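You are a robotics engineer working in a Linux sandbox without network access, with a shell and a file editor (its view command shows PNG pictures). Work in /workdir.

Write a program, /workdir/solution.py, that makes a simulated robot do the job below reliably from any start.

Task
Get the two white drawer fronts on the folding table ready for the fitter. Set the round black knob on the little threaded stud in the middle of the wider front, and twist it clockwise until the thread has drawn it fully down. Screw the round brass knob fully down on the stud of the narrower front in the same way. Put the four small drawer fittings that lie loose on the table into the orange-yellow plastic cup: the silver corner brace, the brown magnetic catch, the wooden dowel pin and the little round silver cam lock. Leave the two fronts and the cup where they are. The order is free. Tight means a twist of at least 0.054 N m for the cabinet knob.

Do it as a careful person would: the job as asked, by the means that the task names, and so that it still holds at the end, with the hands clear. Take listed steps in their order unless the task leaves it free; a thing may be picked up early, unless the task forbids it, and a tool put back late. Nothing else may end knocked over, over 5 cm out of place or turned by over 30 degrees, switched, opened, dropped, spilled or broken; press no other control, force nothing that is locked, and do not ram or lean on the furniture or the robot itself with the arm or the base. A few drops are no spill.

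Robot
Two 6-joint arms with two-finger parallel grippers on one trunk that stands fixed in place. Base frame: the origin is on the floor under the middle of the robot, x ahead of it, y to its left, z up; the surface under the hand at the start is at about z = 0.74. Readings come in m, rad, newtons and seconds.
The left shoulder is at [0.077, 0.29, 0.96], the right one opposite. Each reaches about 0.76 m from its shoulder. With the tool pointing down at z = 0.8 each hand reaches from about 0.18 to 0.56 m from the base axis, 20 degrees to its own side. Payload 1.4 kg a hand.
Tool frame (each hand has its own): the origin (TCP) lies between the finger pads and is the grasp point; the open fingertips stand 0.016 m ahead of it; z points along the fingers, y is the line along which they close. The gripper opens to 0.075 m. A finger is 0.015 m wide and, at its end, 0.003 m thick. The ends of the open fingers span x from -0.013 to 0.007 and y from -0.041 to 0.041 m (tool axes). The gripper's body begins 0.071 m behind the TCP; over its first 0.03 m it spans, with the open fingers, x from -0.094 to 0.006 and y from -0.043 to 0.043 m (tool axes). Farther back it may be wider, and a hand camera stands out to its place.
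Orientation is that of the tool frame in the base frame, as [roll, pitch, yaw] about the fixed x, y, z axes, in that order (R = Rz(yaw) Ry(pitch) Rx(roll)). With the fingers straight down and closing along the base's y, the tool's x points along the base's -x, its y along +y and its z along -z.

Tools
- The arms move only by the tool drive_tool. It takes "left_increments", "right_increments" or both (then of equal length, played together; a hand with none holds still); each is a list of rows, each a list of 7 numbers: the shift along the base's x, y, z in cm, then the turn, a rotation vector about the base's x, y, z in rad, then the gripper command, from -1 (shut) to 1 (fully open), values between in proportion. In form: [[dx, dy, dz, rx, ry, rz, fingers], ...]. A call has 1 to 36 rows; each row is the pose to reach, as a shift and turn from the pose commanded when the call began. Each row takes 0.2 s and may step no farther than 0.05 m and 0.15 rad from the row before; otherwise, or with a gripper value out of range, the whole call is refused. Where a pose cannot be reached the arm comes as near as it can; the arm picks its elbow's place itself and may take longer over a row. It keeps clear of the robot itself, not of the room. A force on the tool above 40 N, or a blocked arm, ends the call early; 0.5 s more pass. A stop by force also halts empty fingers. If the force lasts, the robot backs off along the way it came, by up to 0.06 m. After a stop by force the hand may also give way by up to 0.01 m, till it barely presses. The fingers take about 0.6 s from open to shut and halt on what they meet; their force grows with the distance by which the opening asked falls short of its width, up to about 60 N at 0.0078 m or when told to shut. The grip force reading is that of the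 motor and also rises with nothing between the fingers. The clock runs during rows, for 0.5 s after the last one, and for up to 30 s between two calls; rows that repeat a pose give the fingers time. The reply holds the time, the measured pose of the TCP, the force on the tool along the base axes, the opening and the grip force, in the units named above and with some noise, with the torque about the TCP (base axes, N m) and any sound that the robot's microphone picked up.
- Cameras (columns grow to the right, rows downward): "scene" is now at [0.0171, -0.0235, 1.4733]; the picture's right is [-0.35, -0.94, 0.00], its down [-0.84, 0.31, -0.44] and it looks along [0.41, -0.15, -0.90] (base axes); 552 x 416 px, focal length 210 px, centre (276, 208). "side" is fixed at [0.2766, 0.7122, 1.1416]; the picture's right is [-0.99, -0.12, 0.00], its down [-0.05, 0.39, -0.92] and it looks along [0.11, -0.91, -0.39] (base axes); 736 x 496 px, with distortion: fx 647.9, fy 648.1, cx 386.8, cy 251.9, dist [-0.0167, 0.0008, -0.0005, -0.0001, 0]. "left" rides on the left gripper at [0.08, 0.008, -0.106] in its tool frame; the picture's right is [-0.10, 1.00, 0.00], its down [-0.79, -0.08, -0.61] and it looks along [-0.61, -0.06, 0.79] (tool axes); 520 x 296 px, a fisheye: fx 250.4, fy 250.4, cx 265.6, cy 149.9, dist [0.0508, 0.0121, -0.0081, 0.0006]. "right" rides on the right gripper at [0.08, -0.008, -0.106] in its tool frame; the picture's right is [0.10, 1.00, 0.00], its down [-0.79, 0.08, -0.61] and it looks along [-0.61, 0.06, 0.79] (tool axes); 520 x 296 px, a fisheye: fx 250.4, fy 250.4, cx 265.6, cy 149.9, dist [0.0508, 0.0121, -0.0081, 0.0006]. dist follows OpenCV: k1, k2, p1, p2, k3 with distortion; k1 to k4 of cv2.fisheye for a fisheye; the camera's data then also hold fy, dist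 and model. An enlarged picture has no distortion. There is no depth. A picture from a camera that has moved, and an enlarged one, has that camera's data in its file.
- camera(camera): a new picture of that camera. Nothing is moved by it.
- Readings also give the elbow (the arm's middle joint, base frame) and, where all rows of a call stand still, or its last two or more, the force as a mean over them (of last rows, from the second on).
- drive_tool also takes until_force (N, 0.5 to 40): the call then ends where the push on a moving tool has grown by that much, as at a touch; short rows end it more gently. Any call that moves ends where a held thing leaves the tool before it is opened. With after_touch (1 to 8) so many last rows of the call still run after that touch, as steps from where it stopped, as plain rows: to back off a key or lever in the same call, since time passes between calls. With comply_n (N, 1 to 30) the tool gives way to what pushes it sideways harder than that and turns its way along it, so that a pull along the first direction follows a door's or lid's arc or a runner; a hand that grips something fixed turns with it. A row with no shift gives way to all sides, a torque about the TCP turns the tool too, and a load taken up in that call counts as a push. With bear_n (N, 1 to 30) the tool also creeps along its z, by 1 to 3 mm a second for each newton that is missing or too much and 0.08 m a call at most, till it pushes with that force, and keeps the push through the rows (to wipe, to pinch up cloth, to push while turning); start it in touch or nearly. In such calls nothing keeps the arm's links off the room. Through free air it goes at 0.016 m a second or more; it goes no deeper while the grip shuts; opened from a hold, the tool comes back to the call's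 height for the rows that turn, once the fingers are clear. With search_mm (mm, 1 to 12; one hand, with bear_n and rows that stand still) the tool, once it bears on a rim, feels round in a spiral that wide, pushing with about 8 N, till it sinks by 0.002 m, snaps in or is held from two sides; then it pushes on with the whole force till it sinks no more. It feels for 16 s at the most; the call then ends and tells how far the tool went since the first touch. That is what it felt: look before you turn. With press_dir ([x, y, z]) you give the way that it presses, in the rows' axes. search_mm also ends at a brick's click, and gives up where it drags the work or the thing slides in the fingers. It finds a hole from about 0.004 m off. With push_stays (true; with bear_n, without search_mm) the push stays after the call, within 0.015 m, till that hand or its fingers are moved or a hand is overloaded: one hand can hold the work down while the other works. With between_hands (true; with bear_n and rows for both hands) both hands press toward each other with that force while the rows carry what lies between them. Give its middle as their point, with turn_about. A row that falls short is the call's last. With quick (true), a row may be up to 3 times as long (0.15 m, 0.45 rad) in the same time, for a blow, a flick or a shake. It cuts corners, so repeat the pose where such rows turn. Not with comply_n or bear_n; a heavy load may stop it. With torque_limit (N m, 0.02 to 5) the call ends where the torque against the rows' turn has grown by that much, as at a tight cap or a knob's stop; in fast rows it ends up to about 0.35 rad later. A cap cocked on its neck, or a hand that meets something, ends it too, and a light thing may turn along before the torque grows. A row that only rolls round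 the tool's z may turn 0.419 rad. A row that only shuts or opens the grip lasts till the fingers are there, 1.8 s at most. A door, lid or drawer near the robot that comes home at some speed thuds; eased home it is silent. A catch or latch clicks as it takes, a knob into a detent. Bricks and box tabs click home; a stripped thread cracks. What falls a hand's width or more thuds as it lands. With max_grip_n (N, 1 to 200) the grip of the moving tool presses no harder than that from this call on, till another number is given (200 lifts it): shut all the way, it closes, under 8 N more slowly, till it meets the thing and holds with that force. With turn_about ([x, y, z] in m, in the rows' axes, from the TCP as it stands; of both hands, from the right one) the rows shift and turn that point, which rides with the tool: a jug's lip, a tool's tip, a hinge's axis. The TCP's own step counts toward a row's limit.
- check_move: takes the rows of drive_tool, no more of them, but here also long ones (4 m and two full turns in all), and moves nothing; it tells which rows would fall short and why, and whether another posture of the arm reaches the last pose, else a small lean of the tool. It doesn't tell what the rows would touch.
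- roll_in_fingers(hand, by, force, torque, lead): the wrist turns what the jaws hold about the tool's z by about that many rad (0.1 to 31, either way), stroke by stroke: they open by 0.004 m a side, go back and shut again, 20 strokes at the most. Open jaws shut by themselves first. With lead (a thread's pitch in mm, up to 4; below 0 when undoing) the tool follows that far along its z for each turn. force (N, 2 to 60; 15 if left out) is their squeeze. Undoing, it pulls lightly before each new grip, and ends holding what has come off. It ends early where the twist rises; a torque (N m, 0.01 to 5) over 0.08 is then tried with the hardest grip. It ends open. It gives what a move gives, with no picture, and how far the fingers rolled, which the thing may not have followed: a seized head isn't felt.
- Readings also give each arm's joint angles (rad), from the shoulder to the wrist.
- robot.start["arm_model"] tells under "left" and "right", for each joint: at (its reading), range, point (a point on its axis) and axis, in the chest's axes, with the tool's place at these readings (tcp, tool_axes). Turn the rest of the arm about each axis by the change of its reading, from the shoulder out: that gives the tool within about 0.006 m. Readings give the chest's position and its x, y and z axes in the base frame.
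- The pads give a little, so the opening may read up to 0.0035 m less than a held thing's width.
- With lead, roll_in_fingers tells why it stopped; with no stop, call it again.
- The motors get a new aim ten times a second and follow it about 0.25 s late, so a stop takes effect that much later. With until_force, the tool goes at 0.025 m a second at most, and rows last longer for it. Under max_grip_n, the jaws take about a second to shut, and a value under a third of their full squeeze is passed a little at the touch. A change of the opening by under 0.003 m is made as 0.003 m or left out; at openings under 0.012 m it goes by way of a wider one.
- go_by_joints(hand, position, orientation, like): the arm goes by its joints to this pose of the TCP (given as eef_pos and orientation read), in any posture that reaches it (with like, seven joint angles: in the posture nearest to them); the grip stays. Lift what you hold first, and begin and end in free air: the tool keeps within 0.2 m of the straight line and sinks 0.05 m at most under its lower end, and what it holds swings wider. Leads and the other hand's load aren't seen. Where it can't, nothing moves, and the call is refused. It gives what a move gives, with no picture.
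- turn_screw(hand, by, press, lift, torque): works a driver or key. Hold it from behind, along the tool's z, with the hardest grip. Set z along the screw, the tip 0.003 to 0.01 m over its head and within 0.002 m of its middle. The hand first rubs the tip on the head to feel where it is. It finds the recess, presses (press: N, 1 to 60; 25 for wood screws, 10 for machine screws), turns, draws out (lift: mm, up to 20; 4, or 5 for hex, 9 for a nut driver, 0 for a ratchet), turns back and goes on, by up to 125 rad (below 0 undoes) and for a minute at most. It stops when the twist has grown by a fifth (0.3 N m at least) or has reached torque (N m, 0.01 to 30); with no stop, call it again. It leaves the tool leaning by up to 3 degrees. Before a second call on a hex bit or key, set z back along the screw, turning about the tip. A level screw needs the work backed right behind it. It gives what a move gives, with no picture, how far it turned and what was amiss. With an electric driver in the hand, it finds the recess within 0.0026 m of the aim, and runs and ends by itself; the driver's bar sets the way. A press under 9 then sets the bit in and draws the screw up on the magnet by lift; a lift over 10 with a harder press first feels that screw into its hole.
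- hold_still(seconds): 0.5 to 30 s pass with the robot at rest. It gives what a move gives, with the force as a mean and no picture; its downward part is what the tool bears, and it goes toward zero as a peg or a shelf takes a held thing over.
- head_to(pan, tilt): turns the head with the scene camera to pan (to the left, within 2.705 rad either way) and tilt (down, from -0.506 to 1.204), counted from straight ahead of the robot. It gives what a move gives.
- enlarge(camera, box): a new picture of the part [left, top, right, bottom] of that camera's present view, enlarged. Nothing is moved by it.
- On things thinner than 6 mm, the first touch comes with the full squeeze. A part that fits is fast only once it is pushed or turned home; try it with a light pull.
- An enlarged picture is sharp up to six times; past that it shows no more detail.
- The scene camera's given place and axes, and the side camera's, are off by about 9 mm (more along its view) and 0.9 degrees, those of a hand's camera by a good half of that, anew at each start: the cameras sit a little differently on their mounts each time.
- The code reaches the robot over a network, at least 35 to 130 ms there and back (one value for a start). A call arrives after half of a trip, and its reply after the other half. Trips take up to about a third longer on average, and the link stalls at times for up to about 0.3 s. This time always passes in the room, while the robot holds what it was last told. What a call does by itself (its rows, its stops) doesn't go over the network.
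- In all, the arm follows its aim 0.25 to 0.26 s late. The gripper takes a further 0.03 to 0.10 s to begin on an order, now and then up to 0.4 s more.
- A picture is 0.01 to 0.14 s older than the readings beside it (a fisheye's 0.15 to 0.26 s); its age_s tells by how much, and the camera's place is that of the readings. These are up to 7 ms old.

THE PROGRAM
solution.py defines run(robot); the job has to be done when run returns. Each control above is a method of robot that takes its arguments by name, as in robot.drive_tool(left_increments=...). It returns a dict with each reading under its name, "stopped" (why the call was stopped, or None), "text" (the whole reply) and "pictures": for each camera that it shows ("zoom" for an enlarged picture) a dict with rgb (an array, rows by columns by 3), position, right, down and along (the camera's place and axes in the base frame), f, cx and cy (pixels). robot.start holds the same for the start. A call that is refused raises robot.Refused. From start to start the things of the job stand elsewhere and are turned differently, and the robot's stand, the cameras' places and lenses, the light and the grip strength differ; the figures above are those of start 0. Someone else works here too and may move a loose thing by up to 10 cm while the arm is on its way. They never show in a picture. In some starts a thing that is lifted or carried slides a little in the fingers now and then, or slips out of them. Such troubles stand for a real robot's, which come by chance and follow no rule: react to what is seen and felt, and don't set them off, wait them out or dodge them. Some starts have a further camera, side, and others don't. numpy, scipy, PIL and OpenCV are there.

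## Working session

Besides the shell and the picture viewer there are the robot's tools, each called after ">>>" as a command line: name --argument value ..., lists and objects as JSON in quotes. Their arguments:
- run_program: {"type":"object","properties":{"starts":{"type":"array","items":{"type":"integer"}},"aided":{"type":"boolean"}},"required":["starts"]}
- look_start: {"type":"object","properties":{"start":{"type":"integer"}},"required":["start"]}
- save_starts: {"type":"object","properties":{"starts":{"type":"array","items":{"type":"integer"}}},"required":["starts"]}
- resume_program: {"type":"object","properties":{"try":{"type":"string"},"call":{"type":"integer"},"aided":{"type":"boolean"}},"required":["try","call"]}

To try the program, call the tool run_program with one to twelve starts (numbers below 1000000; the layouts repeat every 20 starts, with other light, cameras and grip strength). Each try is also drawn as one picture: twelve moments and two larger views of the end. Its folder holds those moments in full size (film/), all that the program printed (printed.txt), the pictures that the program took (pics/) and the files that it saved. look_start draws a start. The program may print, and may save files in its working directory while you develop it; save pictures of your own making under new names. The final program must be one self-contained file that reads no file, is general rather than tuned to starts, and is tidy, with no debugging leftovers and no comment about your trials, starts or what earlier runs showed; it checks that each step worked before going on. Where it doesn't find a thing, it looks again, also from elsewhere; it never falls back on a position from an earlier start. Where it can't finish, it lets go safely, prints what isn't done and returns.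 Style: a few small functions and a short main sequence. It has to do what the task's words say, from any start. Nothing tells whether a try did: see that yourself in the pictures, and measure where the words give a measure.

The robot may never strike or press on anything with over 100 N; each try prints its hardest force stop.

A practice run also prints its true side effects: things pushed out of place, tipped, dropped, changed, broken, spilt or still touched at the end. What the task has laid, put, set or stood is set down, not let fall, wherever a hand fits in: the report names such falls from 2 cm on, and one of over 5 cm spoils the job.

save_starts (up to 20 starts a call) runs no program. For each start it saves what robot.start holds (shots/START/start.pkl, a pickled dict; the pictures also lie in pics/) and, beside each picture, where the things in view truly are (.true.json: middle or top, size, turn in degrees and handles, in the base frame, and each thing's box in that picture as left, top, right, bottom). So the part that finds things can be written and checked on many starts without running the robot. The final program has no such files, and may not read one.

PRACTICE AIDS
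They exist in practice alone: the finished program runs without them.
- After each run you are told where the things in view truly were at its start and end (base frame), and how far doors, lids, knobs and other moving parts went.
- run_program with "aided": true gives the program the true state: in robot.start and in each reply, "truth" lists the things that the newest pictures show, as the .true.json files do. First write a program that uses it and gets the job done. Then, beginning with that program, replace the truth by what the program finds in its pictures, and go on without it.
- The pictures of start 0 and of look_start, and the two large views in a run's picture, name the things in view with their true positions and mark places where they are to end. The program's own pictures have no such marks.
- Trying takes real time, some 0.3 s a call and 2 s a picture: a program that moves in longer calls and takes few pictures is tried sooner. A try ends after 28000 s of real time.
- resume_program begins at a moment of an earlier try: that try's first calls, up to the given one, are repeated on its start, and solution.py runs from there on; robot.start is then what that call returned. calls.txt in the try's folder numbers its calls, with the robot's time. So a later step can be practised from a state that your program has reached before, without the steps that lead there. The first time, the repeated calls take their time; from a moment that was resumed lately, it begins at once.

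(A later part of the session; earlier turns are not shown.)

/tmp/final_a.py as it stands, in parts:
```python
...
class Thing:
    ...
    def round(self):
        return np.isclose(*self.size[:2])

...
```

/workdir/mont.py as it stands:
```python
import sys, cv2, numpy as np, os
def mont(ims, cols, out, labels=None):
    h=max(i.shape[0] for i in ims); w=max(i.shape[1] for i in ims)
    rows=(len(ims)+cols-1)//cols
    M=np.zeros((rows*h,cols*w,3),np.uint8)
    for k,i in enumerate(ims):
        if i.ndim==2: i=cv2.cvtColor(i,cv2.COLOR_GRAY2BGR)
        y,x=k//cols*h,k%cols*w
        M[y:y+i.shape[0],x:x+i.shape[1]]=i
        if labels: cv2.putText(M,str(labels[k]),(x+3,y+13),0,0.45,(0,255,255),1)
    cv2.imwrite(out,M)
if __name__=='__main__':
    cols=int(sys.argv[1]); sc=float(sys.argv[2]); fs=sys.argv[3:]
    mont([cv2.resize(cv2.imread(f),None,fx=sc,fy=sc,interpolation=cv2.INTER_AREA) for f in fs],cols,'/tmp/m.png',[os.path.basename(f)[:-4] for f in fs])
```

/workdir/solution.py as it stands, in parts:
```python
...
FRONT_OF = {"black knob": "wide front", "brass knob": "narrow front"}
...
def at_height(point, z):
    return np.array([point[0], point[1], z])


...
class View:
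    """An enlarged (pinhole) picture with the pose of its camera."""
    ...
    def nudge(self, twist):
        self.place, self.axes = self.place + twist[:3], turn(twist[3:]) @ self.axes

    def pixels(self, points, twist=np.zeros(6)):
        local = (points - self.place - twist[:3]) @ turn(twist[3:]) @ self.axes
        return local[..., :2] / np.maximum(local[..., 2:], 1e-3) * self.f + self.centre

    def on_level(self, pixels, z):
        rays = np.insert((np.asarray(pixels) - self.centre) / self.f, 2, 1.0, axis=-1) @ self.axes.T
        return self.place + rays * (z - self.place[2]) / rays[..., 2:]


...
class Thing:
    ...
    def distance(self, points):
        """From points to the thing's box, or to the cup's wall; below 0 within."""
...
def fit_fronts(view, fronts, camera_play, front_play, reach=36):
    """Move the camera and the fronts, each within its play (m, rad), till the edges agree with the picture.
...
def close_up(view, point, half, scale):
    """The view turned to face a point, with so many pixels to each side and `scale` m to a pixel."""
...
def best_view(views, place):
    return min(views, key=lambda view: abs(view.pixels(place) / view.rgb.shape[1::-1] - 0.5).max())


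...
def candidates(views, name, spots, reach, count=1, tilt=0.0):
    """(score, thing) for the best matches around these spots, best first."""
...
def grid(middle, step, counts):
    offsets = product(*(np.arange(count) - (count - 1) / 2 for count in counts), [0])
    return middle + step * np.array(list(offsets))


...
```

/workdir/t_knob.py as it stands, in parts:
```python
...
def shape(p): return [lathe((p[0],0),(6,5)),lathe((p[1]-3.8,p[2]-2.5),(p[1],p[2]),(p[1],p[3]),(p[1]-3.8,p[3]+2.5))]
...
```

```bash
cd /workdir && cat > t_end.py <<'EOF'
import sys, glob, json, cv2, numpy as np
from PIL import Image
import solution as S
from mont import mont
def load(f):
    d=json.load(open(f[:-4]+'.json')); d=dict(d); d['rgb']=np.array(Image.open(f).convert('RGB')); return d
ims,labels=[],[]
for r in sys.argv[1:]:
    fs=sorted(glob.glob(f'{r}/pics/*_zoom.png'), key=lambda f:int(f.split('/')[-1].split('_')[0]))
    sc=[f for f in fs if json.load(open(f[:-4]+'.json'))['position'][2]>1.3]
    pics=[load(f) for f in sc[-5:]]
    view=S.View(pics[0]); middle=view.on_level(view.centre,S.TABLE)
    fronts=[S.candidates([view],n,S.grid(middle,0.16,(3,5)),0.09,4) for n in S.FRONT_OF.values()]
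    pairs=[(a*b,w,n) for (a,w),(b,n) in S.product(*fronts) if min(a,b)>0.45 and w.distance(n.place)>0.05]
    tw,_,fronts=S.fit_fronts(view,max(pairs,key=lambda p:p[0])[1:],(0.007,0.012),(0.02,0.05),14)
    tiles=[S.View(p) for p in pics[1:]]
    for t in tiles: t.nudge(tw)
    for f in fronts:
        p=S.at_height(f.place,S.FACE)
        v=S.best_view(tiles,p)
        near=S.close_up(v,p+0.012*S.UP,80,0.0006)
        im=np.clip(near.rgb,0,255).astype(np.uint8)[...,::-1].copy()
        c=near.pixels(p).astype(int); cv2.drawMarker(im,tuple(map(int,c)),(0,0,255),0,7,1)
        ims.append(im); labels.append(r[-3:]+' '+f.name[:4])
mont(ims,8,'/tmp/m.png',labels)
EOF
python3 t_end.py runs/027_start*
```

```text
(no output)
```

View /tmp/m.png

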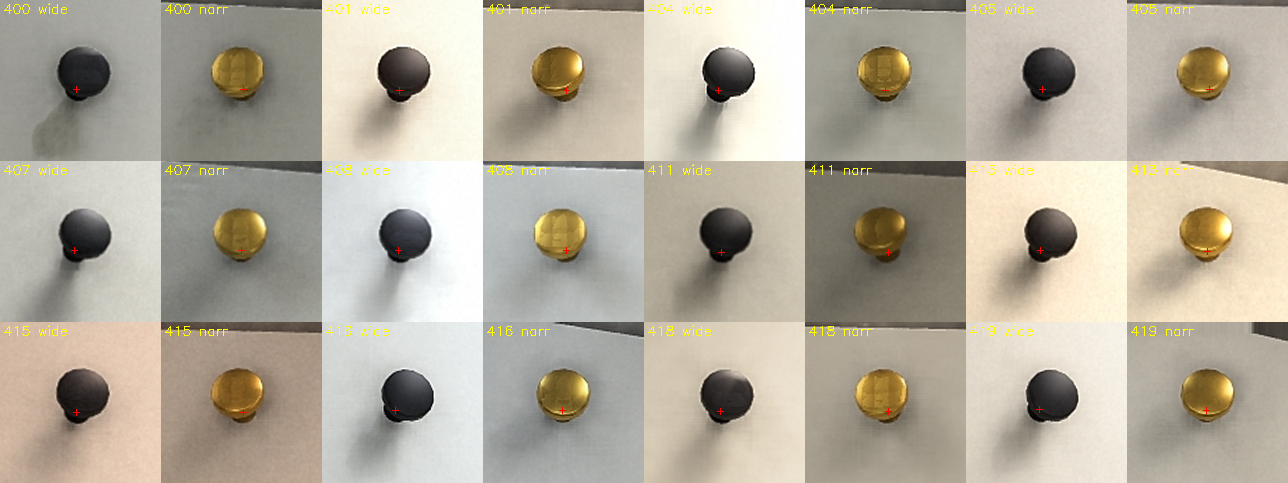

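```bash
cd /workdir && cat > t_end2.py <<'EOF'
import sys, glob, json, cv2, numpy as np
from mont import mont
ims,labels=[],[]
for r in sys.argv[1:]:
    fs=sorted(glob.glob(f'{r}/pics/*_zoom.png'), key=lambda f:int(f.split('/')[-1].split('_')[0]))
    js=[json.load(open(f[:-4]+'.json')) for f in fs]
    # last close-up of each run of hand pictures near a stud: near box pictures, split by side of table
    hand=[(f,j) for f,j in zip(fs,js) if j['position'][2]<1.2]
    fmax=max(j['f'] for f,j in hand)
    near=[(f,j) for f,j in hand if j['f']>0.97*fmax]
    last={}
    for f,j in near:
        im=cv2.imread(f); h,w=im.shape[:2]
        c=im[int(h*.3):int(h*.6),int(w*.4):int(w*.6)].reshape(-1,3).astype(float)
        brass=np.mean((c[:,2]+10)/(c[:,0]+10)>1.8)>0.15
        last[brass]=f
    for k in (False,True):
        im=cv2.imread(last[k]); h,w=im.shape[:2]
        ims.append(cv2.resize(im[int(h*.15):int(h*.9),int(w*.125):int(w*.875)],(210,210),interpolation=cv2.INTER_AREA)); labels.append(r[-3:]+' '+last[k].split('/')[-1][:3])
mont(ims,6,'/tmp/m.png',labels)
EOF
python3 t_end2.py runs/027_start*
```

```text
(no output)
```

View /tmp/m.png

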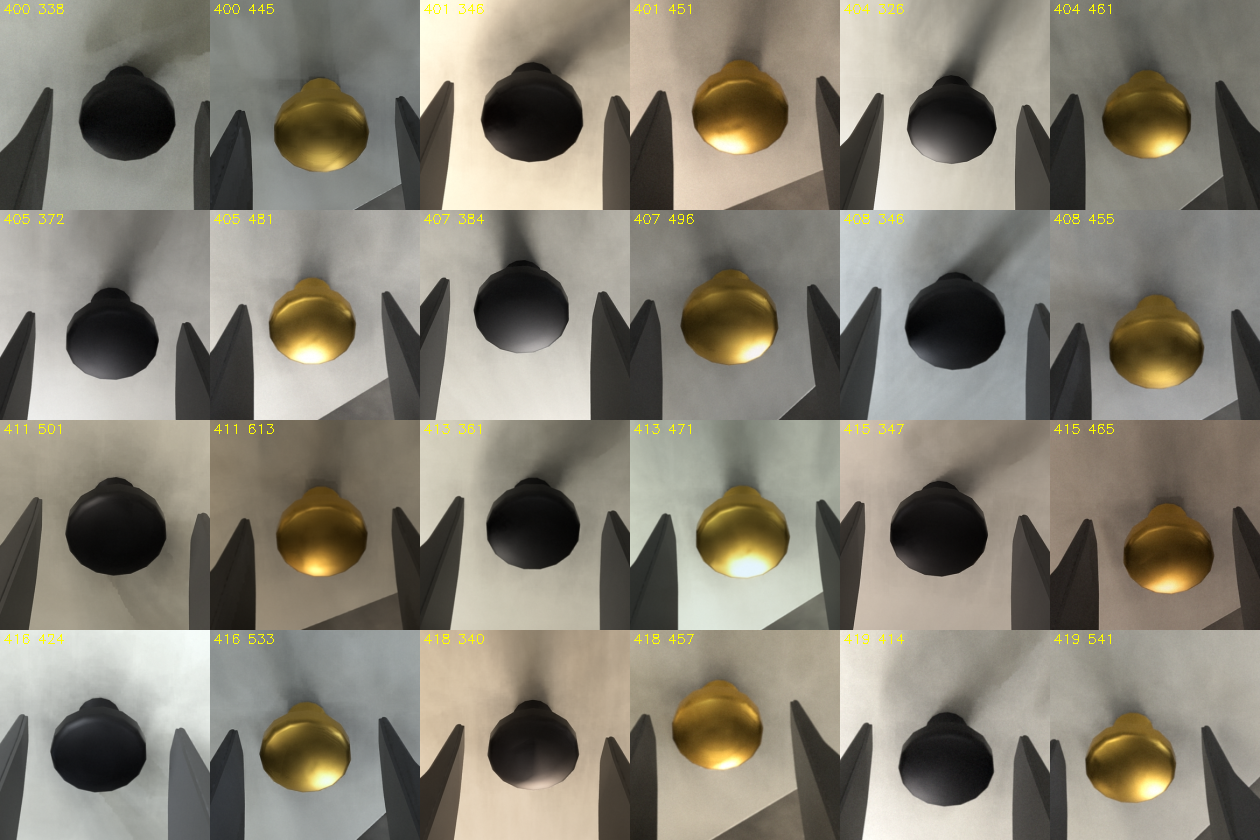

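```bash
cd /workdir && cat runs/027_start413/printed.txt && grep -n head_to runs/027_start413/calls.txt && cat mk.sh && cat src/dev_log.py | head -120 && ls runs/027_start413/pics | wc -l
```

```text
dowel: the dowel is not where it was
dowel: there is no clear way to it
dowel: there is no clear way to it
dowel: the hand does not get to its place
dowel: the fingertips do not get down beside it
Done.
3:3 9.5 s head_to
42:42 91.8 s head_to
73:73 161.6 s head_to
435:435 857.0 s head_to
473:473 943.6 s head_to
517:517 1036.2 s head_to
582:582 1167.8 s head_to
#!/bin/bash
# mk.sh [final | extra.py]
cd /workdir/src
if [ "$1" = final ]; then cat a_core.py b_arm.py c_see.py d_plan.py e_job.py | grep -v '#dev$' > ../solution.py
else cat a_core.py b_arm.py c_see.py d_plan.py dev_log.py e_job.py $1 > ../solution.py; fi
python3 -m py_compile ../solution.py && wc -l ../solution.py

import pickle, time
np.set_printoptions(suppress=True,linewidth=200,precision=4)
_F=open('dev.txt','w')
def log(*a): print(*a,file=_F,flush=True)
def mm(v): return (np.asarray(v)*1000).round(1)
def dg(v): return np.degrees(v).round(1)
class Spy:
    def __init__(s,r):
        s.r=r; s.start=r.start; s.Refused=r.Refused; s.truth={}; s.n=0; s.note(r.start)
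    def note(s,o):
        s.seen=o.get('truth') or []
        for t in s.seen: s.truth[t['name']]=t
    def __getattr__(s,k):
        def f(**kw):
            o=getattr(s.r,k)(**kw); s.n+=1; s.note(o)
            if o.get('stopped'): log('   #',s.n,k,'STOP',o['stopped'][:110])
            extra={a:b for a,b in o.items() if not a.startswith(('left','right','chest','head')) and a not in('stopped','text','time','truth','pictures','taken') and k!='enlarge' and not a.startswith('stopped')}
            if extra: log('   #',s.n,k,extra)
            return o
        return f
def tell(robot,near,tag=''):
    log(tag,'#',robot.n,[(t['name'][:6],t['centre'],t['yaw'],t['tilt'],t['foot_top_z'][0]) for t in robot.seen if norm(np.array(t['centre'][:2])-near[:2])<0.04])
def state(arm,tag):
    p,R=arm.pose(); log(tag,'#',arm.robot.n,'t',arm.reading['time'],'tcp',mm(p),'z',dg(R[:2,2]),'j6',arm.read('joint angles')[6],'F',arm.read('force'),'T',arm.read('wrist_torque'),'w',arm.read('width'),arm.read('gripper_force'))
DATA=[]
def keep(tag,v,robot,**more):
    if tag=='calib': return
    DATA.append(dict(tag=tag,n=robot.n,png=cv2.imencode('.jpg',v.rgb.astype(np.uint8),[cv2.IMWRITE_JPEG_QUALITY,97,cv2.IMWRITE_JPEG_SAMPLING_FACTOR,cv2.IMWRITE_JPEG_SAMPLING_FACTOR_444])[1],free=cv2.imencode('.png',(v.free>0).astype(np.uint8))[1],f=v.f,centre=v.centre,place=v.place,axes=v.axes,truth=robot.seen,known=dict(robot.truth),meta=getattr(v,'meta',None),**more))
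def dump(robot):
    pickle.dump(DATA,open('data.pkl','wb')); pickle.dump({k:v for k,v in robot.start.items() if k!='pictures'},open('start.pkl','wb'))
288
```

```bash
cd /workdir && python3 - <<'EOF'
import glob,json
fs=sorted(glob.glob('runs/027_start413/pics/*_zoom.json'), key=lambda f:int(f.split('/')[-1].split('_')[0]))
for f in fs:
    j=json.load(open(f)); print(f.split('/')[-1][:3], [round(x,3) for x in j['position']], round(j['f']), end=' | ')
EOF
```

```text
005 [0.027, 0.0, 1.478] 417 | 006 [0.027, 0.0, 1.478] 916 | 008 [0.027, 0.0, 1.478] 922 | 009 [0.027, 0.0, 1.478] 916 | 010 [0.027, 0.0, 1.478] 922 | 016 [0.313, 0.176, 1.002] 271 | 019 [0.337, 0.098, 0.923] 580 | 023 [0.324, 0.101, 0.975] 271 | 027 [0.382, 0.202, 0.98] 271 | 031 [0.333, 0.158, 0.968] 271 | 034 [0.296, 0.179, 0.982] 271 | 038 [0.299, 0.013, 0.953] 271 | 043 [0.456, 0.062, 0.888] 499 | 046 [0.463, 0.069, 0.839] 499 | 054 [0.027, 0.0, 1.478] 417 | 055 [0.027, 0.0, 1.478] 916 | 057 [0.027, 0.0, 1.478] 922 | 058 [0.027, 0.0, 1.478] 916 | 059 [0.027, 0.0, 1.478] 922 | 064 [0.3, 0.143, 1.005] 271 | 068 [0.323, 0.098, 0.977] 271 | 072 [0.383, 0.2, 0.977] 271 | 075 [0.334, 0.157, 0.969] 271 | 079 [0.295, 0.181, 0.984] 271 | 082 [0.298, 0.016, 0.952] 271 | 086 [0.39, 0.119, 0.914] 499 | 092 [0.026, 0.011, 1.478] 417 | 093 [0.026, 0.011, 1.478] 922 | 094 [0.026, 0.011, 1.478] 916 | 095 [0.026, 0.011, 1.478] 922 | 096 [0.026, 0.011, 1.478] 916 | 101 [0.331, 0.197, 1.006] 271 | 105 [0.322, 0.096, 0.978] 271 | 108 [0.384, 0.199, 0.977] 271 | 111 [0.334, 0.16, 0.969] 271 | 115 [0.298, 0.178, 0.983] 271 | 118 [0.298, 0.013, 0.953] 271 | 123 [0.469, 0.169, 0.9] 499 | 126 [0.473, 0.172, 0.85] 499 | 138 [0.464, 0.043, 0.863] 271 | 163 [0.309, -0.252, 1.0] 271 | 166 [0.339, -0.214, 0.916] 580 | 169 [0.364,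 -0.291, 0.968] 271 | 173 [0.329, -0.186, 0.973] 271 | 176 [0.325, -0.248, 0.963] 271 | 179 [0.289, -0.257, 0.979] 271 | 182 [0.312, -0.05, 0.97] 271 | 187 [0.476, -0.192, 0.897] 499 | 190 [0.47, -0.188, 0.85] 499 | 200 [0.475, -0.127, 0.916] 271 | 224 [0.47, -0.257, 0.914] 499 | 228 [0.472, -0.258, 0.871] 499 | 238 [0.487, -0.152, 0.912] 271 | 261 [0.25, -0.197, 0.954] 499 | 264 [0.25, -0.192, 0.893] 754 | 268 [0.249, -0.194, 0.873] 754 | 274 [0.499, -0.281, 0.94] 271 | 280 [0.497, -0.28, 0.927] 754 | 286 [0.499, -0.281, 0.906] 754 | 298 [0.495, -0.278, 0.894] 271 | 300 [0.495, -0.278, 0.894] 754 | 316 [0.492, -0.277, 0.896] 271 | 318 [0.492, -0.277, 0.896] 754 | 331 [0.495, -0.276, 0.894] 271 | 333 [0.494, -0.275, 0.894] 754 | 343 [0.382, -0.234, 0.89] 271 | 346 [0.381, -0.23, 0.89] 271 | 349 [0.38, -0.225, 0.89] 271 | 352 [0.379, -0.223, 0.89] 271 | 355 [0.377, -0.218, 0.89] 271 | 359 [0.376, -0.214, 0.891] 271 | 361 [0.376, -0.214, 0.891] 754 | 367 [0.277, 0.092, 0.96] 499 | 371 [0.275, 0.09, 0.902] 754 | 378 [0.273, 0.09, 0.882] 754 | 383 [0.428, 0.011, 0.937] 271 | 389 [0.429, 0.016, 0.926] 754 | 398 [0.425, 0.015, 0.905] 754 | 410 [0.426, 0.02, 0.891] 271 | 412 [0.426, 0.02, 0.891] 754 | 425 [0.428, 0.015, 0.891] 271 | 427 [0.428, 0.015, 0.891] 754 | 439 [0.427, 0.021, 0.895] 271 | 442 [0.427, 0.021, 0.895] 754 | 450 [0.382, 0.135, 0.898] 271 | 453 [0.384, 0.14, 0.898] 271 | 456 [0.387, 0.143, 0.898] 271 | 459 [0.39, 0.147, 0.898] 271 | 462 [0.392, 0.15, 0.898] 271 | 465 [0.396, 0.154, 0.897] 271 | 469 [0.398, 0.156, 0.898] 271 | 471 [0.398, 0.156, 0.898] 754 | 476 [0.394, 0.124, 0.916] 499 | 481 [0.026, -0.011, 1.478] 417 | 482 [0.026, -0.011, 1.478] 916 | 483 [0.026, -0.011, 1.478] 916 | 484 [0.026, -0.011, 1.478] 916 | 485 [0.026, -0.011, 1.478] 916 | 490 [0.307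, 0.176, 1.005] 271 | 493 [0.321, 0.103, 0.975] 271 | 496 [0.381, 0.204, 0.977] 271 | 499 [0.329, 0.165, 0.97] 271 | 502 [0.292, 0.184, 0.983] 271 | 505 [0.3, 0.012, 0.955] 271 | 508 [0.392, 0.122, 0.914] 499 | 512 [0.459, 0.001, 0.864] 499 | 521 [0.027, 0.0, 1.478] 417 | 522 [0.027, 0.0, 1.478] 922 | 523 [0.027, 0.0, 1.478] 916 | 524 [0.027, 0.0, 1.478] 922 | 525 [0.027, 0.0, 1.478] 916 | 529 [0.295, 0.149, 1.006] 271 | 532 [0.319, 0.104, 0.976] 271 | 535 [0.38, 0.203, 0.978] 271 | 538 [0.33, 0.165, 0.968] 271 | 542 [0.292, 0.184, 0.982] 271 | 545 [0.3, 0.012, 0.955] 271 | 548 [0.396, 0.284, 0.934] 499 | 552 [0.567, 0.188, 0.936] 499 | 555 [0.558, 0.197, 0.886] 499 | 566 [0.027, 0.0, 1.478] 417 | 567 [0.027, 0.0, 1.478] 922 | 568 [0.027, 0.0, 1.478] 916 | 569 [0.027, 0.0, 1.478] 922 | 570 [0.027, 0.0, 1.478] 916 | 575 [0.33, 0.203, 1.007] 271 | 578 [0.319, 0.101, 0.976] 271 | 581 [0.379, 0.203, 0.977] 271 | 584 [0.329, 0.165, 0.97] 271 | 587 [0.293, 0.183, 0.982] 271 | 590 [0.3, 0.012, 0.954] 271 | 593 [0.393, 0.122, 0.915] 499 | 597 [0.474, 0.032, 0.866] 499 | 600 [0.48, 0.034, 0.814] 499 | 615 [0.463, 0.025, 0.858] 271 | 633 [0.026, 0.011, 1.478] 417 | 634 [0.026, 0.011, 1.478] 916 | 635 [0.026, 0.011, 1.478] 922 | 636 [0.026, 0.011, 1.478] 916 | 637 [0.026, 0.011, 1.478] 922 | 
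```

```bash
cd /workdir/runs/027_start413/pics && cd /workdir && P=runs/027_start413/pics && python3 mont.py 4 0.55 $P/005_zoom.png $P/043_zoom.png $P/046_zoom.png $P/054_zoom.png $P/086_zoom.png $P/476_zoom.png $P/508_zoom.png $P/512_zoom.png $P/521_zoom.png $P/548_zoom.png $P/552_zoom.png $P/555_zoom.png $P/566_zoom.png $P/593_zoom.png $P/597_zoom.png $P/600_zoom.png
```

```text
(no output)
```

View /tmp/m.png

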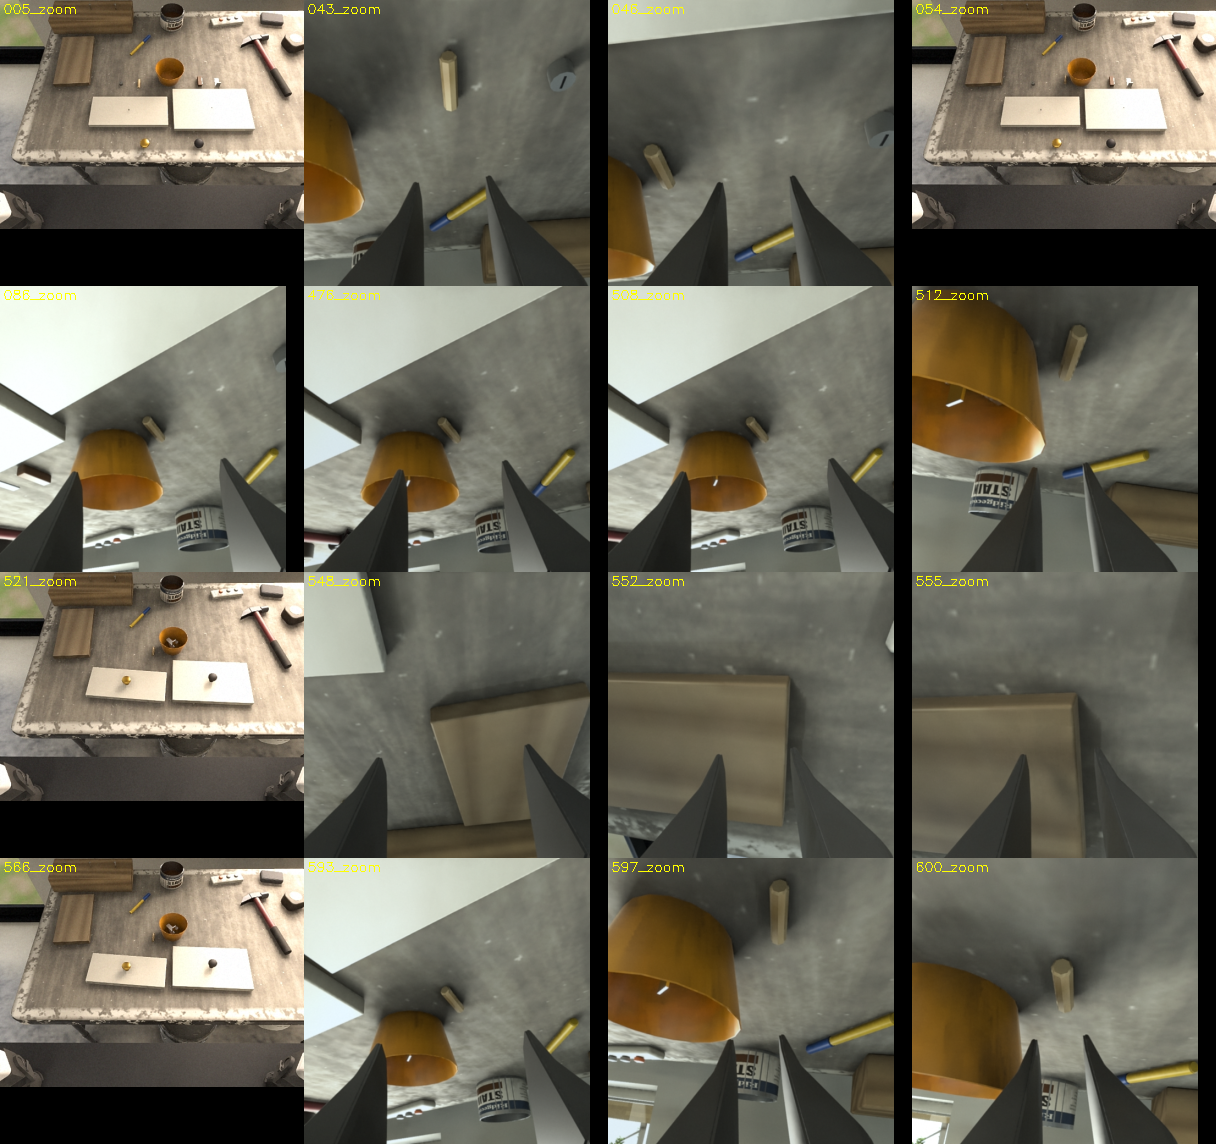

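>>> run_program --starts '[422,423,426,429,430,432,434,437,441,447,451,456]'

```text
start 422: the program ran to its end; ended at 883 s after 463 calls; force stops 0; side effects: none; picture: runs/028_start422/film.png
truly, at the start (base frame, m): deep drawer front middle [0.41, -0.16, 0.749], turned 90.0 degrees; small drawer front middle [0.4, 0.14, 0.749], turned 90.0 degrees; corner brace middle [0.54, -0.2, 0.746], turned 0.0 degrees; parts cup middle [0.56, -0.01, 0.77], turned 0.0 degrees; magnetic catch middle [0.54, -0.13, 0.746], turned 0.0 degrees; dowel pin middle [0.53, 0.11, 0.745], turned 0.0 degrees; cam lock middle [0.53, 0.18, 0.746], turned 0.0 degrees; cabinet knob middle [0.27, -0.1, 0.754], turned 0.0 degrees; cabinet knob middle [0.27, 0.08, 0.754], turned 0.0 degrees
truly, at the end (base frame, m): deep drawer front middle [0.409, -0.157, 0.749], turned 87.0 degrees; small drawer front middle [0.404, 0.149, 0.749], turned 88.0 degrees; corner brace middle [0.565, 0.006, 0.766], turned 8.0 degrees; parts cup middle [0.56, -0.01, 0.77], turned 0.0 degrees; magnetic catch middle [0.551, 0.0, 0.752], turned 38.0 degrees; dowel pin middle [0.559, -0.035, 0.749], turned -8.0 degrees; cam lock middle [0.584, -0.022, 0.752], turned 71.0 degrees; cabinet knob middle [0.409, -0.157, 0.774], turned 79.0 degrees; cabinet knob middle [0.404, 0.149, 0.774], turned 119.0 degrees; sash brush middle [0.491, -0.7, 0.748], turned 0.0 degrees; claw hammer middle [0.62, -0.416, 0.754], turned 12.0 degrees
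truly, parts that move: heat pump remote power button slides from 0 (shut) to 3 (open) mm: -0 at the start, -0 to -0 on the way, -0 at the end; heat pump remote warmer button slides from 0 (shut) to 3 (open) mm: -0 at the start, -0 to -0 on the way, -0 at the end; left nail slides from 0 (shut) to 26 (open) mm: 0 at the start, 0 to 0 on the way, 0 at the end
catch: the catch is not where it was
Done.

start 423: the program ran to its end; ended at 846 s after 448 calls; force stops 0; side effects: none; picture: runs/028_start423/film.png
truly, at the start (base frame, m): deep drawer front middle [0.41, -0.16, 0.749], turned 90.0 degrees; small drawer front middle [0.4, 0.14, 0.749], turned 90.0 degrees; corner brace middle [0.54, -0.2, 0.746], turned 0.0 degrees; parts cup middle [0.56, -0.01, 0.77], turned 0.0 degrees; magnetic catch middle [0.54, -0.13, 0.746], turned 0.0 degrees; dowel pin middle [0.53, 0.11, 0.745], turned 0.0 degrees; cam lock middle [0.53, 0.18, 0.746], turned 0.0 degrees; cabinet knob middle [0.27, 0.08, 0.754], turned 0.0 degrees; cabinet knob middle [0.27, -0.1, 0.754], turned 0.0 degrees
truly, at the end (base frame, m): deep drawer front middle [0.408, -0.157, 0.749], turned 88.0 degrees; small drawer front middle [0.396, 0.147, 0.749], turned 88.0 degrees; corner brace middle [0.572, 0.005, 0.763], turned 29.0 degrees; parts cup middle [0.56, -0.01, 0.77], turned 0.0 degrees; magnetic catch middle [0.557, -0.002, 0.75], turned 20.0 degrees; dowel pin middle [0.567, -0.024, 0.749], turned -24.0 degrees; cam lock middle [0.574, -0.023, 0.76], turned -10.0 degrees; cabinet knob middle [0.408, -0.157, 0.774], turned 79.0 degrees; cabinet knob middle [0.396, 0.147, 0.774], turned 122.0 degrees; sash brush middle [0.491, -0.7, 0.748], turned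 0.0 degrees; claw hammer middle [0.62, -0.416, 0.754], turned 12.0 degrees
truly, parts that move: left nail slides from 0 (shut) to 26 (open) mm: 0 at the start, 0 to 0 on the way, 0 at the end; heat pump remote power button slides from 0 (shut) to 3 (open) mm: -0 at the start, -0 to -0 on the way, -0 at the end; heat pump remote warmer button slides from 0 (shut) to 3 (open) mm: -0 at the start, -0 to -0 on the way, -0 at the end; heat pump remote cooler button slides from 0 (shut) to 3 (open) mm: -0 at the start, -0 to -0 on the way, -0 at the end
dowel: the dowel is not where it was
Done.

start 426: the program ran to its end; ended at 898 s after 472 calls; force stops 0; side effects: none; picture: runs/028_start426/film.png
truly, at the start (base frame, m): deep drawer front middle [0.41, -0.16, 0.749], turned 90.0 degrees; small drawer front middle [0.4, 0.14, 0.749], turned 90.0 degrees; corner brace middle [0.54, -0.2, 0.746], turned 0.0 degrees; parts cup middle [0.56, -0.01, 0.77], turned 0.0 degrees; magnetic catch middle [0.54, -0.13, 0.746], turned 0.0 degrees; dowel pin middle [0.53, 0.11, 0.745], turned 0.0 degrees; cam lock middle [0.53, 0.18, 0.746], turned 0.0 degrees; cabinet knob middle [0.27, 0.08, 0.754], turned 0.0 degrees; cabinet knob middle [0.27, -0.1, 0.754], turned 0.0 degrees
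truly, at the end (base frame, m): deep drawer front middle [0.41, -0.154, 0.749], turned 87.0 degrees; small drawer front middle [0.401, 0.152, 0.749], turned 86.0 degrees; corner brace middle [0.574, 0.006, 0.768], turned 27.0 degrees; parts cup middle [0.56, -0.01, 0.77], turned 0.0 degrees; magnetic catch middle [0.57, 0.004, 0.756], turned 29.0 degrees; dowel pin middle [0.557, -0.016, 0.75], turned -26.0 degrees; cam lock middle [0.583, -0.027, 0.752], turned 63.0 degrees; cabinet knob middle [0.401, 0.152, 0.774], turned 120.0 degrees; cabinet knob middle [0.41, -0.154, 0.774], turned 79.0 degrees; sash brush middle [0.491, -0.7, 0.748], turned 0.0 degrees
truly, parts that move: heat pump remote power button slides from 0 (shut) to 3 (open) mm: -0 at the start, -0 to -0 on the way, -0 at the end; heat pump remote warmer button slides from 0 (shut) to 3 (open) mm: -0 at the start, -0 to -0 on the way, -0 at the end; heat pump remote cooler button slides from 0 (shut) to 3 (open) mm: -0 at the start, -0 to -0 on the way, -0 at the end; left nail slides from 0 (shut) to 26 (open) mm: 0 at the start, 0 to 0 on the way, 0 at the end
brace: the brace is not where it was
Done.

start 429: the program ran to its end; ended at 790 s after 416 calls; force stops 0; side effects: none; picture: runs/028_start429/film.png
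truly, at the start (base frame, m): deep drawer front middle [0.41, -0.16, 0.749], turned 90.0 degrees; small drawer front middle [0.4, 0.14, 0.749], turned 90.0 degrees; corner brace middle [0.54, -0.2, 0.746], turned 0.0 degrees; parts cup middle [0.56, -0.01, 0.77], turned 0.0 degrees; magnetic catch middle [0.54, -0.13, 0.746], turned 0.0 degrees; dowel pin middle [0.53, 0.11, 0.745], turned 0.0 degrees; cam lock middle [0.53, 0.18, 0.746], turned 0.0 degrees; cabinet knob middle [0.27, -0.1, 0.754], turned 0.0 degrees; cabinet knob middle [0.27, 0.08, 0.754], turned 0.0 degrees
truly, at the end (base frame, m): deep drawer front middle [0.41, -0.157, 0.749], turned 87.0 degrees; small drawer front middle [0.41, 0.142, 0.749], turned 88.0 degrees; corner brace middle [0.56, 0.009, 0.752], turned 26.0 degrees; parts cup middle [0.56, -0.01, 0.77], turned 0.0 degrees; magnetic catch middle [0.57, -0.003, 0.75], turned 27.0 degrees; dowel pin middle [0.537, -0.018, 0.748], turned -76.0 degrees; cam lock middle [0.577, -0.018, 0.75], turned -25.0 degrees; cabinet knob middle [0.41, -0.157, 0.774], turned 78.0 degrees; sash brush middle [0.491, -0.7, 0.748], turned 0.0 degrees; cabinet knob middle [0.41, 0.142, 0.774], turned 122.0 degrees; claw hammer middle [0.62, -0.416, 0.754], turned 12.0 degrees
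truly, parts that move: heat pump remote power button slides from 0 (shut) to 3 (open) mm: -0 at the start, -0 to -0 on the way, -0 at the end; left nail slides from 0 (shut) to 26 (open) mm: 0 at the start, 0 to 0 on the way, 0 at the end
Done.

start 430: the program ran to its end; ended at 1678 s after 880 calls; force stops 0; side effects: none; picture: runs/028_start430/film.png
truly, at the start (base frame, m): deep drawer front middle [0.41, -0.21, 0.749], turned 90.0 degrees; small drawer front middle [0.4, 0.09, 0.749], turned 90.0 degrees; corner brace middle [0.54, -0.25, 0.746], turned 0.0 degrees; parts cup middle [0.56, -0.06, 0.77], turned 0.0 degrees; magnetic catch middle [0.54, -0.18, 0.746], turned 0.0 degrees; dowel pin middle [0.53, 0.06, 0.745], turned 0.0 degrees; cam lock middle [0.53, 0.13, 0.746], turned 0.0 degrees; cabinet knob middle [0.27, 0.03, 0.754], turned 0.0 degrees; cabinet knob middle [0.27, -0.15, 0.754], turned 0.0 degrees
truly, at the end (base frame, m): deep drawer front middle [0.412, -0.208, 0.749], turned 87.0 degrees; small drawer front middle [0.41, 0.094, 0.749], turned 85.0 degrees; corner brace middle [0.569, -0.048, 0.763], turned 25.0 degrees; parts cup middle [0.56, -0.06, 0.77], turned 0.0 degrees; magnetic catch middle [0.561, -0.049, 0.75], turned 24.0 degrees; dowel pin middle [0.558, -0.078, 0.749], turned -23.0 degrees; cam lock middle [0.586, -0.073, 0.752], turned -40.0 degrees; cabinet knob middle [0.412, -0.208, 0.774], turned -134.0 degrees; cabinet knob middle [0.41, 0.094, 0.774], turned 118.0 degrees; sash brush middle [0.491, -0.75, 0.748], turned 0.0 degrees
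truly, parts that move: heat pump remote power button slides from 0 (shut) to 3 (open) mm: -0 at the start, -0 to -0 on the way, -0 at the end; heat pump remote warmer button slides from 0 (shut) to 3 (open) mm: -0 at the start, -0 to -0 on the way, -0 at the end; left nail slides from 0 (shut) to 26 (open) mm: 0 at the start, 0 to 0 on the way, 0 at the end
cam lock: the cam lock is not where it was
black knob: stopped in row 7 (right hand): the held thing left the tool; the commanded pose is now the measured one
black knob: it does not get to stand
black knob: stopped in row 5 (right hand): the held thing left the tool; the commanded pose is now the measured one
Done.

start 432: the program ran to its end; ended at 940 s after 501 calls; force stops 0; side effects: none; picture: runs/028_start432/film.png
truly, at the start (base frame, m): deep drawer front middle [0.51, -0.11, 0.749], turned 90.0 degrees; small drawer front middle [0.5, 0.19, 0.749], turned 90.0 degrees; corner brace middle [0.64, -0.15, 0.746], turned 0.0 degrees; parts cup middle [0.66, 0.04, 0.77], turned 0.0 degrees; magnetic catch middle [0.64, -0.08, 0.746], turned 0.0 degrees; dowel pin middle [0.63, 0.16, 0.745], turned 0.0 degrees; cam lock middle [0.63, 0.23, 0.746], turned 0.0 degrees; cabinet knob middle [0.37, 0.13, 0.754], turned 0.0 degrees; cabinet knob middle [0.37, -0.05, 0.754], turned 0.0 degrees
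truly, at the end (base frame, m): deep drawer front middle [0.509, -0.11, 0.749], turned 88.0 degrees; small drawer front middle [0.508, 0.195, 0.749], turned 87.0 degrees; corner brace middle [0.676, 0.054, 0.76], turned 43.0 degrees; parts cup middle [0.662, 0.041, 0.77], turned -1.0 degrees; magnetic catch middle [0.648, 0.041, 0.752], turned -5.0 degrees; dowel pin middle [0.668, 0.027, 0.749], turned -8.0 degrees; cam lock middle [0.687, 0.022, 0.76], turned 2.0 degrees; cabinet knob middle [0.508, 0.195, 0.774], turned 117.0 degrees
truly, parts that move: middle nail slides from 0 (shut) to 26 (open) mm: 0 at the start, 0 to 0 on the way, 0 at the end; heat pump remote power button slides from 0 (shut) to 3 (open) mm: -0 at the start, -0 to -0 on the way, -0 at the end; heat pump remote warmer button slides from 0 (shut) to 3 (open) mm: -0 at the start, -0 to -0 on the way, -0 at the end; heat pump remote cooler button slides from 0 (shut) to 3 (open) mm: -0 at the start, -0 to -0 on the way, -0 at the end; left nail slides from 0 (shut) to 26 (open) mm: 0 at the start, 0 to 0 on the way, 0 at the end
black knob: out of reach
Done.

start 434: the program ran to its end; ended at 905 s after 485 calls; force stops 0; side effects: none; picture: runs/028_start434/film.png
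truly, at the start (base frame, m): deep drawer front middle [0.46, -0.26, 0.749], turned 90.0 degrees; small drawer front middle [0.45, 0.04, 0.749], turned 90.0 degrees; corner brace middle [0.59, -0.3, 0.746], turned 0.0 degrees; parts cup middle [0.61, -0.11, 0.77], turned 0.0 degrees; magnetic catch middle [0.59, -0.23, 0.746], turned 0.0 degrees; dowel pin middle [0.58, 0.01, 0.745], turned 0.0 degrees; cam lock middle [0.58, 0.08, 0.746], turned 0.0 degrees; cabinet knob middle [0.32, -0.02, 0.754], turned 0.0 degrees; cabinet knob middle [0.32, -0.2, 0.754], turned 0.0 degrees
truly, at the end (base frame, m): deep drawer front middle [0.46, -0.26, 0.749], turned 88.0 degrees; small drawer front middle [0.452, 0.042, 0.749], turned 88.0 degrees; corner brace middle [0.644, -0.099, 0.759], turned 21.0 degrees; parts cup middle [0.626, -0.104, 0.77], turned 3.0 degrees; magnetic catch middle [0.627, -0.084, 0.75], turned 9.0 degrees; dowel pin middle [0.637, -0.111, 0.749], turned 26.0 degrees; cam lock middle [0.654, -0.115, 0.751], turned -154.0 degrees; cabinet knob middle [0.46, -0.26, 0.774], turned 85.0 degrees
truly, parts that move: heat pump remote power button slides from 0 (shut) to 3 (open) mm: -0 at the start, -0 to -0 on the way, -0 at the end; left nail slides from 0 (shut) to 26 (open) mm: 0 at the start, 0 to 0 on the way, 0 at the end; heat pump remote warmer button slides from 0 (shut) to 3 (open) mm: -0 at the start, -0 to -0 on the way, -0 at the end; heat pump remote cooler button slides from 0 (shut) to 3 (open) mm: -0 at the start, -0 to -0 on the way, -0 at the end
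brace: the brace is not where it was
Done.

start 437: the program ran to its end; ended at 897 s after 468 calls; force stops 0; side effects: none; picture: runs/028_start437/film.png
truly, at the start (base frame, m): deep drawer front middle [0.46, -0.21, 0.749], turned 90.0 degrees; small drawer front middle [0.45, 0.09, 0.749], turned 90.0 degrees; corner brace middle [0.59, -0.25, 0.746], turned 0.0 degrees; parts cup middle [0.61, -0.06, 0.77], turned 0.0 degrees; magnetic catch middle [0.59, -0.18, 0.746], turned 0.0 degrees; dowel pin middle [0.58, 0.06, 0.745], turned 0.0 degrees; cam lock middle [0.58, 0.13, 0.746], turned 0.0 degrees; cabinet knob middle [0.32, 0.03, 0.754], turned 0.0 degrees; cabinet knob middle [0.32, -0.15, 0.754], turned 0.0 degrees
truly, at the end (base frame, m): deep drawer front middle [0.462, -0.206, 0.749], turned 87.0 degrees; small drawer front middle [0.455, 0.091, 0.749], turned 88.0 degrees; corner brace middle [0.62, -0.041, 0.759], turned 16.0 degrees; parts cup middle [0.613, -0.059, 0.77], turned 0.0 degrees; magnetic catch middle [0.611, -0.069, 0.75], turned 15.0 degrees; dowel pin middle [0.626, -0.043, 0.748], turned -30.0 degrees; cam lock middle [0.631, -0.08, 0.75], turned 161.0 degrees; cabinet knob middle [0.462, -0.206, 0.774], turned 84.0 degrees
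truly, parts that move: heat pump remote power button slides from 0 (shut) to 3 (open) mm: -0 at the start, -0 to -0 on the way, -0 at the end; heat pump remote warmer button slides from 0 (shut) to 3 (open) mm: -0 at the start, -0 to -0 on the way, -0 at the end; left nail slides from 0 (shut) to 26 (open) mm: 0 at the start, 0 to 0 on the way, 0 at the end; heat pump remote cooler button slides from 0 (shut) to 3 (open) mm: -0 at the start, -0 to -0 on the way, -0 at the end
dowel: the dowel is not where it was
Done.

start 441: the program ran to its end; ended at 776 s after 414 calls; force stops 0; side effects: magnetic catch was let fall 3 cm into its place; picture: runs/028_start441/film.png
truly, at the start (base frame, m): deep drawer front middle [0.46, -0.11, 0.749], turned 90.0 degrees; small drawer front middle [0.45, 0.19, 0.749], turned 90.0 degrees; corner brace middle [0.59, -0.15, 0.746], turned 0.0 degrees; parts cup middle [0.61, 0.04, 0.77], turned 0.0 degrees; magnetic catch middle [0.59, -0.08, 0.746], turned 0.0 degrees; dowel pin middle [0.58, 0.16, 0.745], turned 0.0 degrees; cam lock middle [0.58, 0.23, 0.746], turned 0.0 degrees; cabinet knob middle [0.32, 0.13, 0.754], turned 0.0 degrees; cabinet knob middle [0.32, -0.05, 0.754], turned 0.0 degrees; sash brush middle [0.541, -0.65, 0.748], turned 0.0 degrees
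truly, at the end (base frame, m): deep drawer front middle [0.458, -0.109, 0.749], turned 87.0 degrees; small drawer front middle [0.454, 0.194, 0.749], turned 87.0 degrees; corner brace middle [0.624, 0.055, 0.761], turned -6.0 degrees; parts cup middle [0.61, 0.04, 0.77], turned 0.0 degrees; magnetic catch middle [0.609, 0.055, 0.752], turned 84.0 degrees; dowel pin middle [0.613, 0.02, 0.749], turned -15.0 degrees; cam lock middle [0.639, 0.034, 0.751], turned 135.0 degrees; cabinet knob middle [0.454, 0.194, 0.774], turned 118.0 degrees; sash brush middle [0.541, -0.65, 0.748], turned 0.0 degrees
truly, parts that move: left nail slides from 0 (shut) to 26 (open) mm: 0 at the start, 0 to 0 on the way, 0 at the end; middle nail slides from 0 (shut) to 26 (open) mm: 0 at the start, 0 to 0 on the way, 0 at the end; heat pump remote power button slides from 0 (shut) to 3 (open) mm: -0 at the start, -0 to -0 on the way, -0 at the end; heat pump remote warmer button slides from 0 (shut) to 3 (open) mm: -0 at the start, -0 to -0 on the way, -0 at the end; heat pump remote cooler button slides from 0 (shut) to 3 (open) mm: -0 at the start, -0 to -0 on the way, -0 at the end
Done.

start 447: the program ran to its end; ended at 783 s after 435 calls; force stops 0; side effects: none; picture: runs/028_start447/film.png
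truly, at the start (base frame, m): deep drawer front middle [0.41, -0.26, 0.749], turned 90.0 degrees; small drawer front middle [0.4, 0.04, 0.749], turned 90.0 degrees; corner brace middle [0.54, -0.3, 0.746], turned 0.0 degrees; parts cup middle [0.56, -0.11, 0.77], turned 0.0 degrees; magnetic catch middle [0.54, -0.23, 0.746], turned 0.0 degrees; dowel pin middle [0.53, 0.01, 0.745], turned 0.0 degrees; cam lock middle [0.53, 0.08, 0.746], turned 0.0 degrees; cabinet knob middle [0.27, -0.2, 0.754], turned 0.0 degrees; cabinet knob middle [0.27, -0.02, 0.754], turned 0.0 degrees
truly, at the end (base frame, m): deep drawer front middle [0.412, -0.258, 0.749], turned 88.0 degrees; small drawer front middle [0.406, 0.041, 0.749], turned 87.0 degrees; corner brace middle [0.571, -0.114, 0.761], turned 21.0 degrees; parts cup middle [0.561, -0.11, 0.77], turned 0.0 degrees; magnetic catch middle [0.565, -0.094, 0.752], turned 16.0 degrees; dowel pin middle [0.561, -0.118, 0.749], turned 26.0 degrees; cam lock middle [0.574, -0.128, 0.75], turned -35.0 degrees; cabinet knob middle [0.412, -0.258, 0.774], turned 83.0 degrees; claw hammer middle [0.62, -0.516, 0.754], turned 12.0 degrees
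truly, parts that move: heat pump remote power button slides from 0 (shut) to 3 (open) mm: -0 at the start, -0 to -0 on the way, -0 at the end
Done.

start 451: the program ran to its end; ended at 1381 s after 730 calls; force stops 0; side effects: corner brace was let fall 3 cm into its place; picture: runs/028_start451/film.png
truly, at the start (base frame, m): deep drawer front middle [0.51, -0.11, 0.749], turned 90.0 degrees; small drawer front middle [0.5, 0.19, 0.749], turned 90.0 degrees; corner brace middle [0.64, -0.15, 0.746], turned 0.0 degrees; parts cup middle [0.66, 0.04, 0.77], turned 0.0 degrees; magnetic catch middle [0.64, -0.08, 0.746], turned 0.0 degrees; dowel pin middle [0.63, 0.16, 0.745], turned 0.0 degrees; cam lock middle [0.63, 0.23, 0.746], turned 0.0 degrees; cabinet knob middle [0.37, 0.13, 0.754], turned 0.0 degrees; cabinet knob middle [0.37, -0.05, 0.754], turned 0.0 degrees
truly, at the end (base frame, m): deep drawer front middle [0.507, -0.112, 0.749], turned 88.0 degrees; small drawer front middle [0.5, 0.19, 0.749], turned 87.0 degrees; corner brace middle [0.678, 0.041, 0.757], turned 23.0 degrees; parts cup middle [0.66, 0.04, 0.77], turned 0.0 degrees; magnetic catch middle [0.665, 0.052, 0.75], turned 39.0 degrees; dowel pin middle [0.68, 0.102, 0.745], turned 0.0 degrees; cam lock middle [0.676, 0.023, 0.75], turned 162.0 degrees; cabinet knob middle [0.5, 0.19, 0.774], turned 115.0 degrees
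truly, parts that move: middle nail slides from 0 (shut) to 26 (open) mm: 0 at the start, 0 to 0 on the way, 0 at the end; heat pump remote power button slides from 0 (shut) to 3 (open) mm: -0 at the start, -0 to -0 on the way, -0 at the end; heat pump remote warmer button slides from 0 (shut) to 3 (open) mm: -0 at the start, -0 to -0 on the way, -0 at the end; heat pump remote cooler button slides from 0 (shut) to 3 (open) mm: -0 at the start, -0 to -0 on the way, -0 at the end
dowel: the dowel is not where it was
dowel: there is no clear way to it
dowel: there is no clear way to it
dowel: there is no clear way to it
dowel: there is no clear way to it
dowel: there is no clear way to it
Not done: dowel.

start 456: the program ran to its end; ended at 793 s after 405 calls; force stops 0; side effects: none; picture: runs/028_start456/film.png
truly, at the start (base frame, m): deep drawer front middle [0.36, -0.26, 0.749], turned 90.0 degrees; small drawer front middle [0.35, 0.04, 0.749], turned 90.0 degrees; corner brace middle [0.49, -0.3, 0.746], turned 0.0 degrees; parts cup middle [0.51, -0.11, 0.77], turned 0.0 degrees; magnetic catch middle [0.49, -0.23, 0.746], turned 0.0 degrees; dowel pin middle [0.48, 0.01, 0.745], turned 0.0 degrees; cam lock middle [0.48, 0.08, 0.746], turned 0.0 degrees; cabinet knob middle [0.22, -0.02, 0.754], turned 0.0 degrees; cabinet knob middle [0.22, -0.2, 0.754], turned 0.0 degrees
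truly, at the end (base frame, m): deep drawer front middle [0.359, -0.26, 0.749], turned 87.0 degrees; small drawer front middle [0.35, 0.044, 0.749], turned 87.0 degrees; corner brace middle [0.506, -0.115, 0.761], turned 37.0 degrees; parts cup middle [0.511, -0.111, 0.77], turned 0.0 degrees; magnetic catch middle [0.502, -0.097, 0.75], turned 22.0 degrees; dowel pin middle [0.512, -0.129, 0.748], turned -40.0 degrees; cam lock middle [0.531, -0.125, 0.752], turned -35.0 degrees; cabinet knob middle [0.359, -0.26, 0.774], turned 58.0 degrees; claw hammer middle [0.57, -0.516, 0.754], turned 12.0 degrees; sash brush middle [0.441, -0.8, 0.748], turned 0.0 degrees
truly, parts that move: heat pump remote power button slides from 0 (shut) to 3 (open) mm: -0 at the start, -0 to -0 on the way, -0 at the end; heat pump remote warmer button slides from 0 (shut) to 3 (open) mm: -0 at the start, -0 to -0 on the way, -0 at the end
Done.
```

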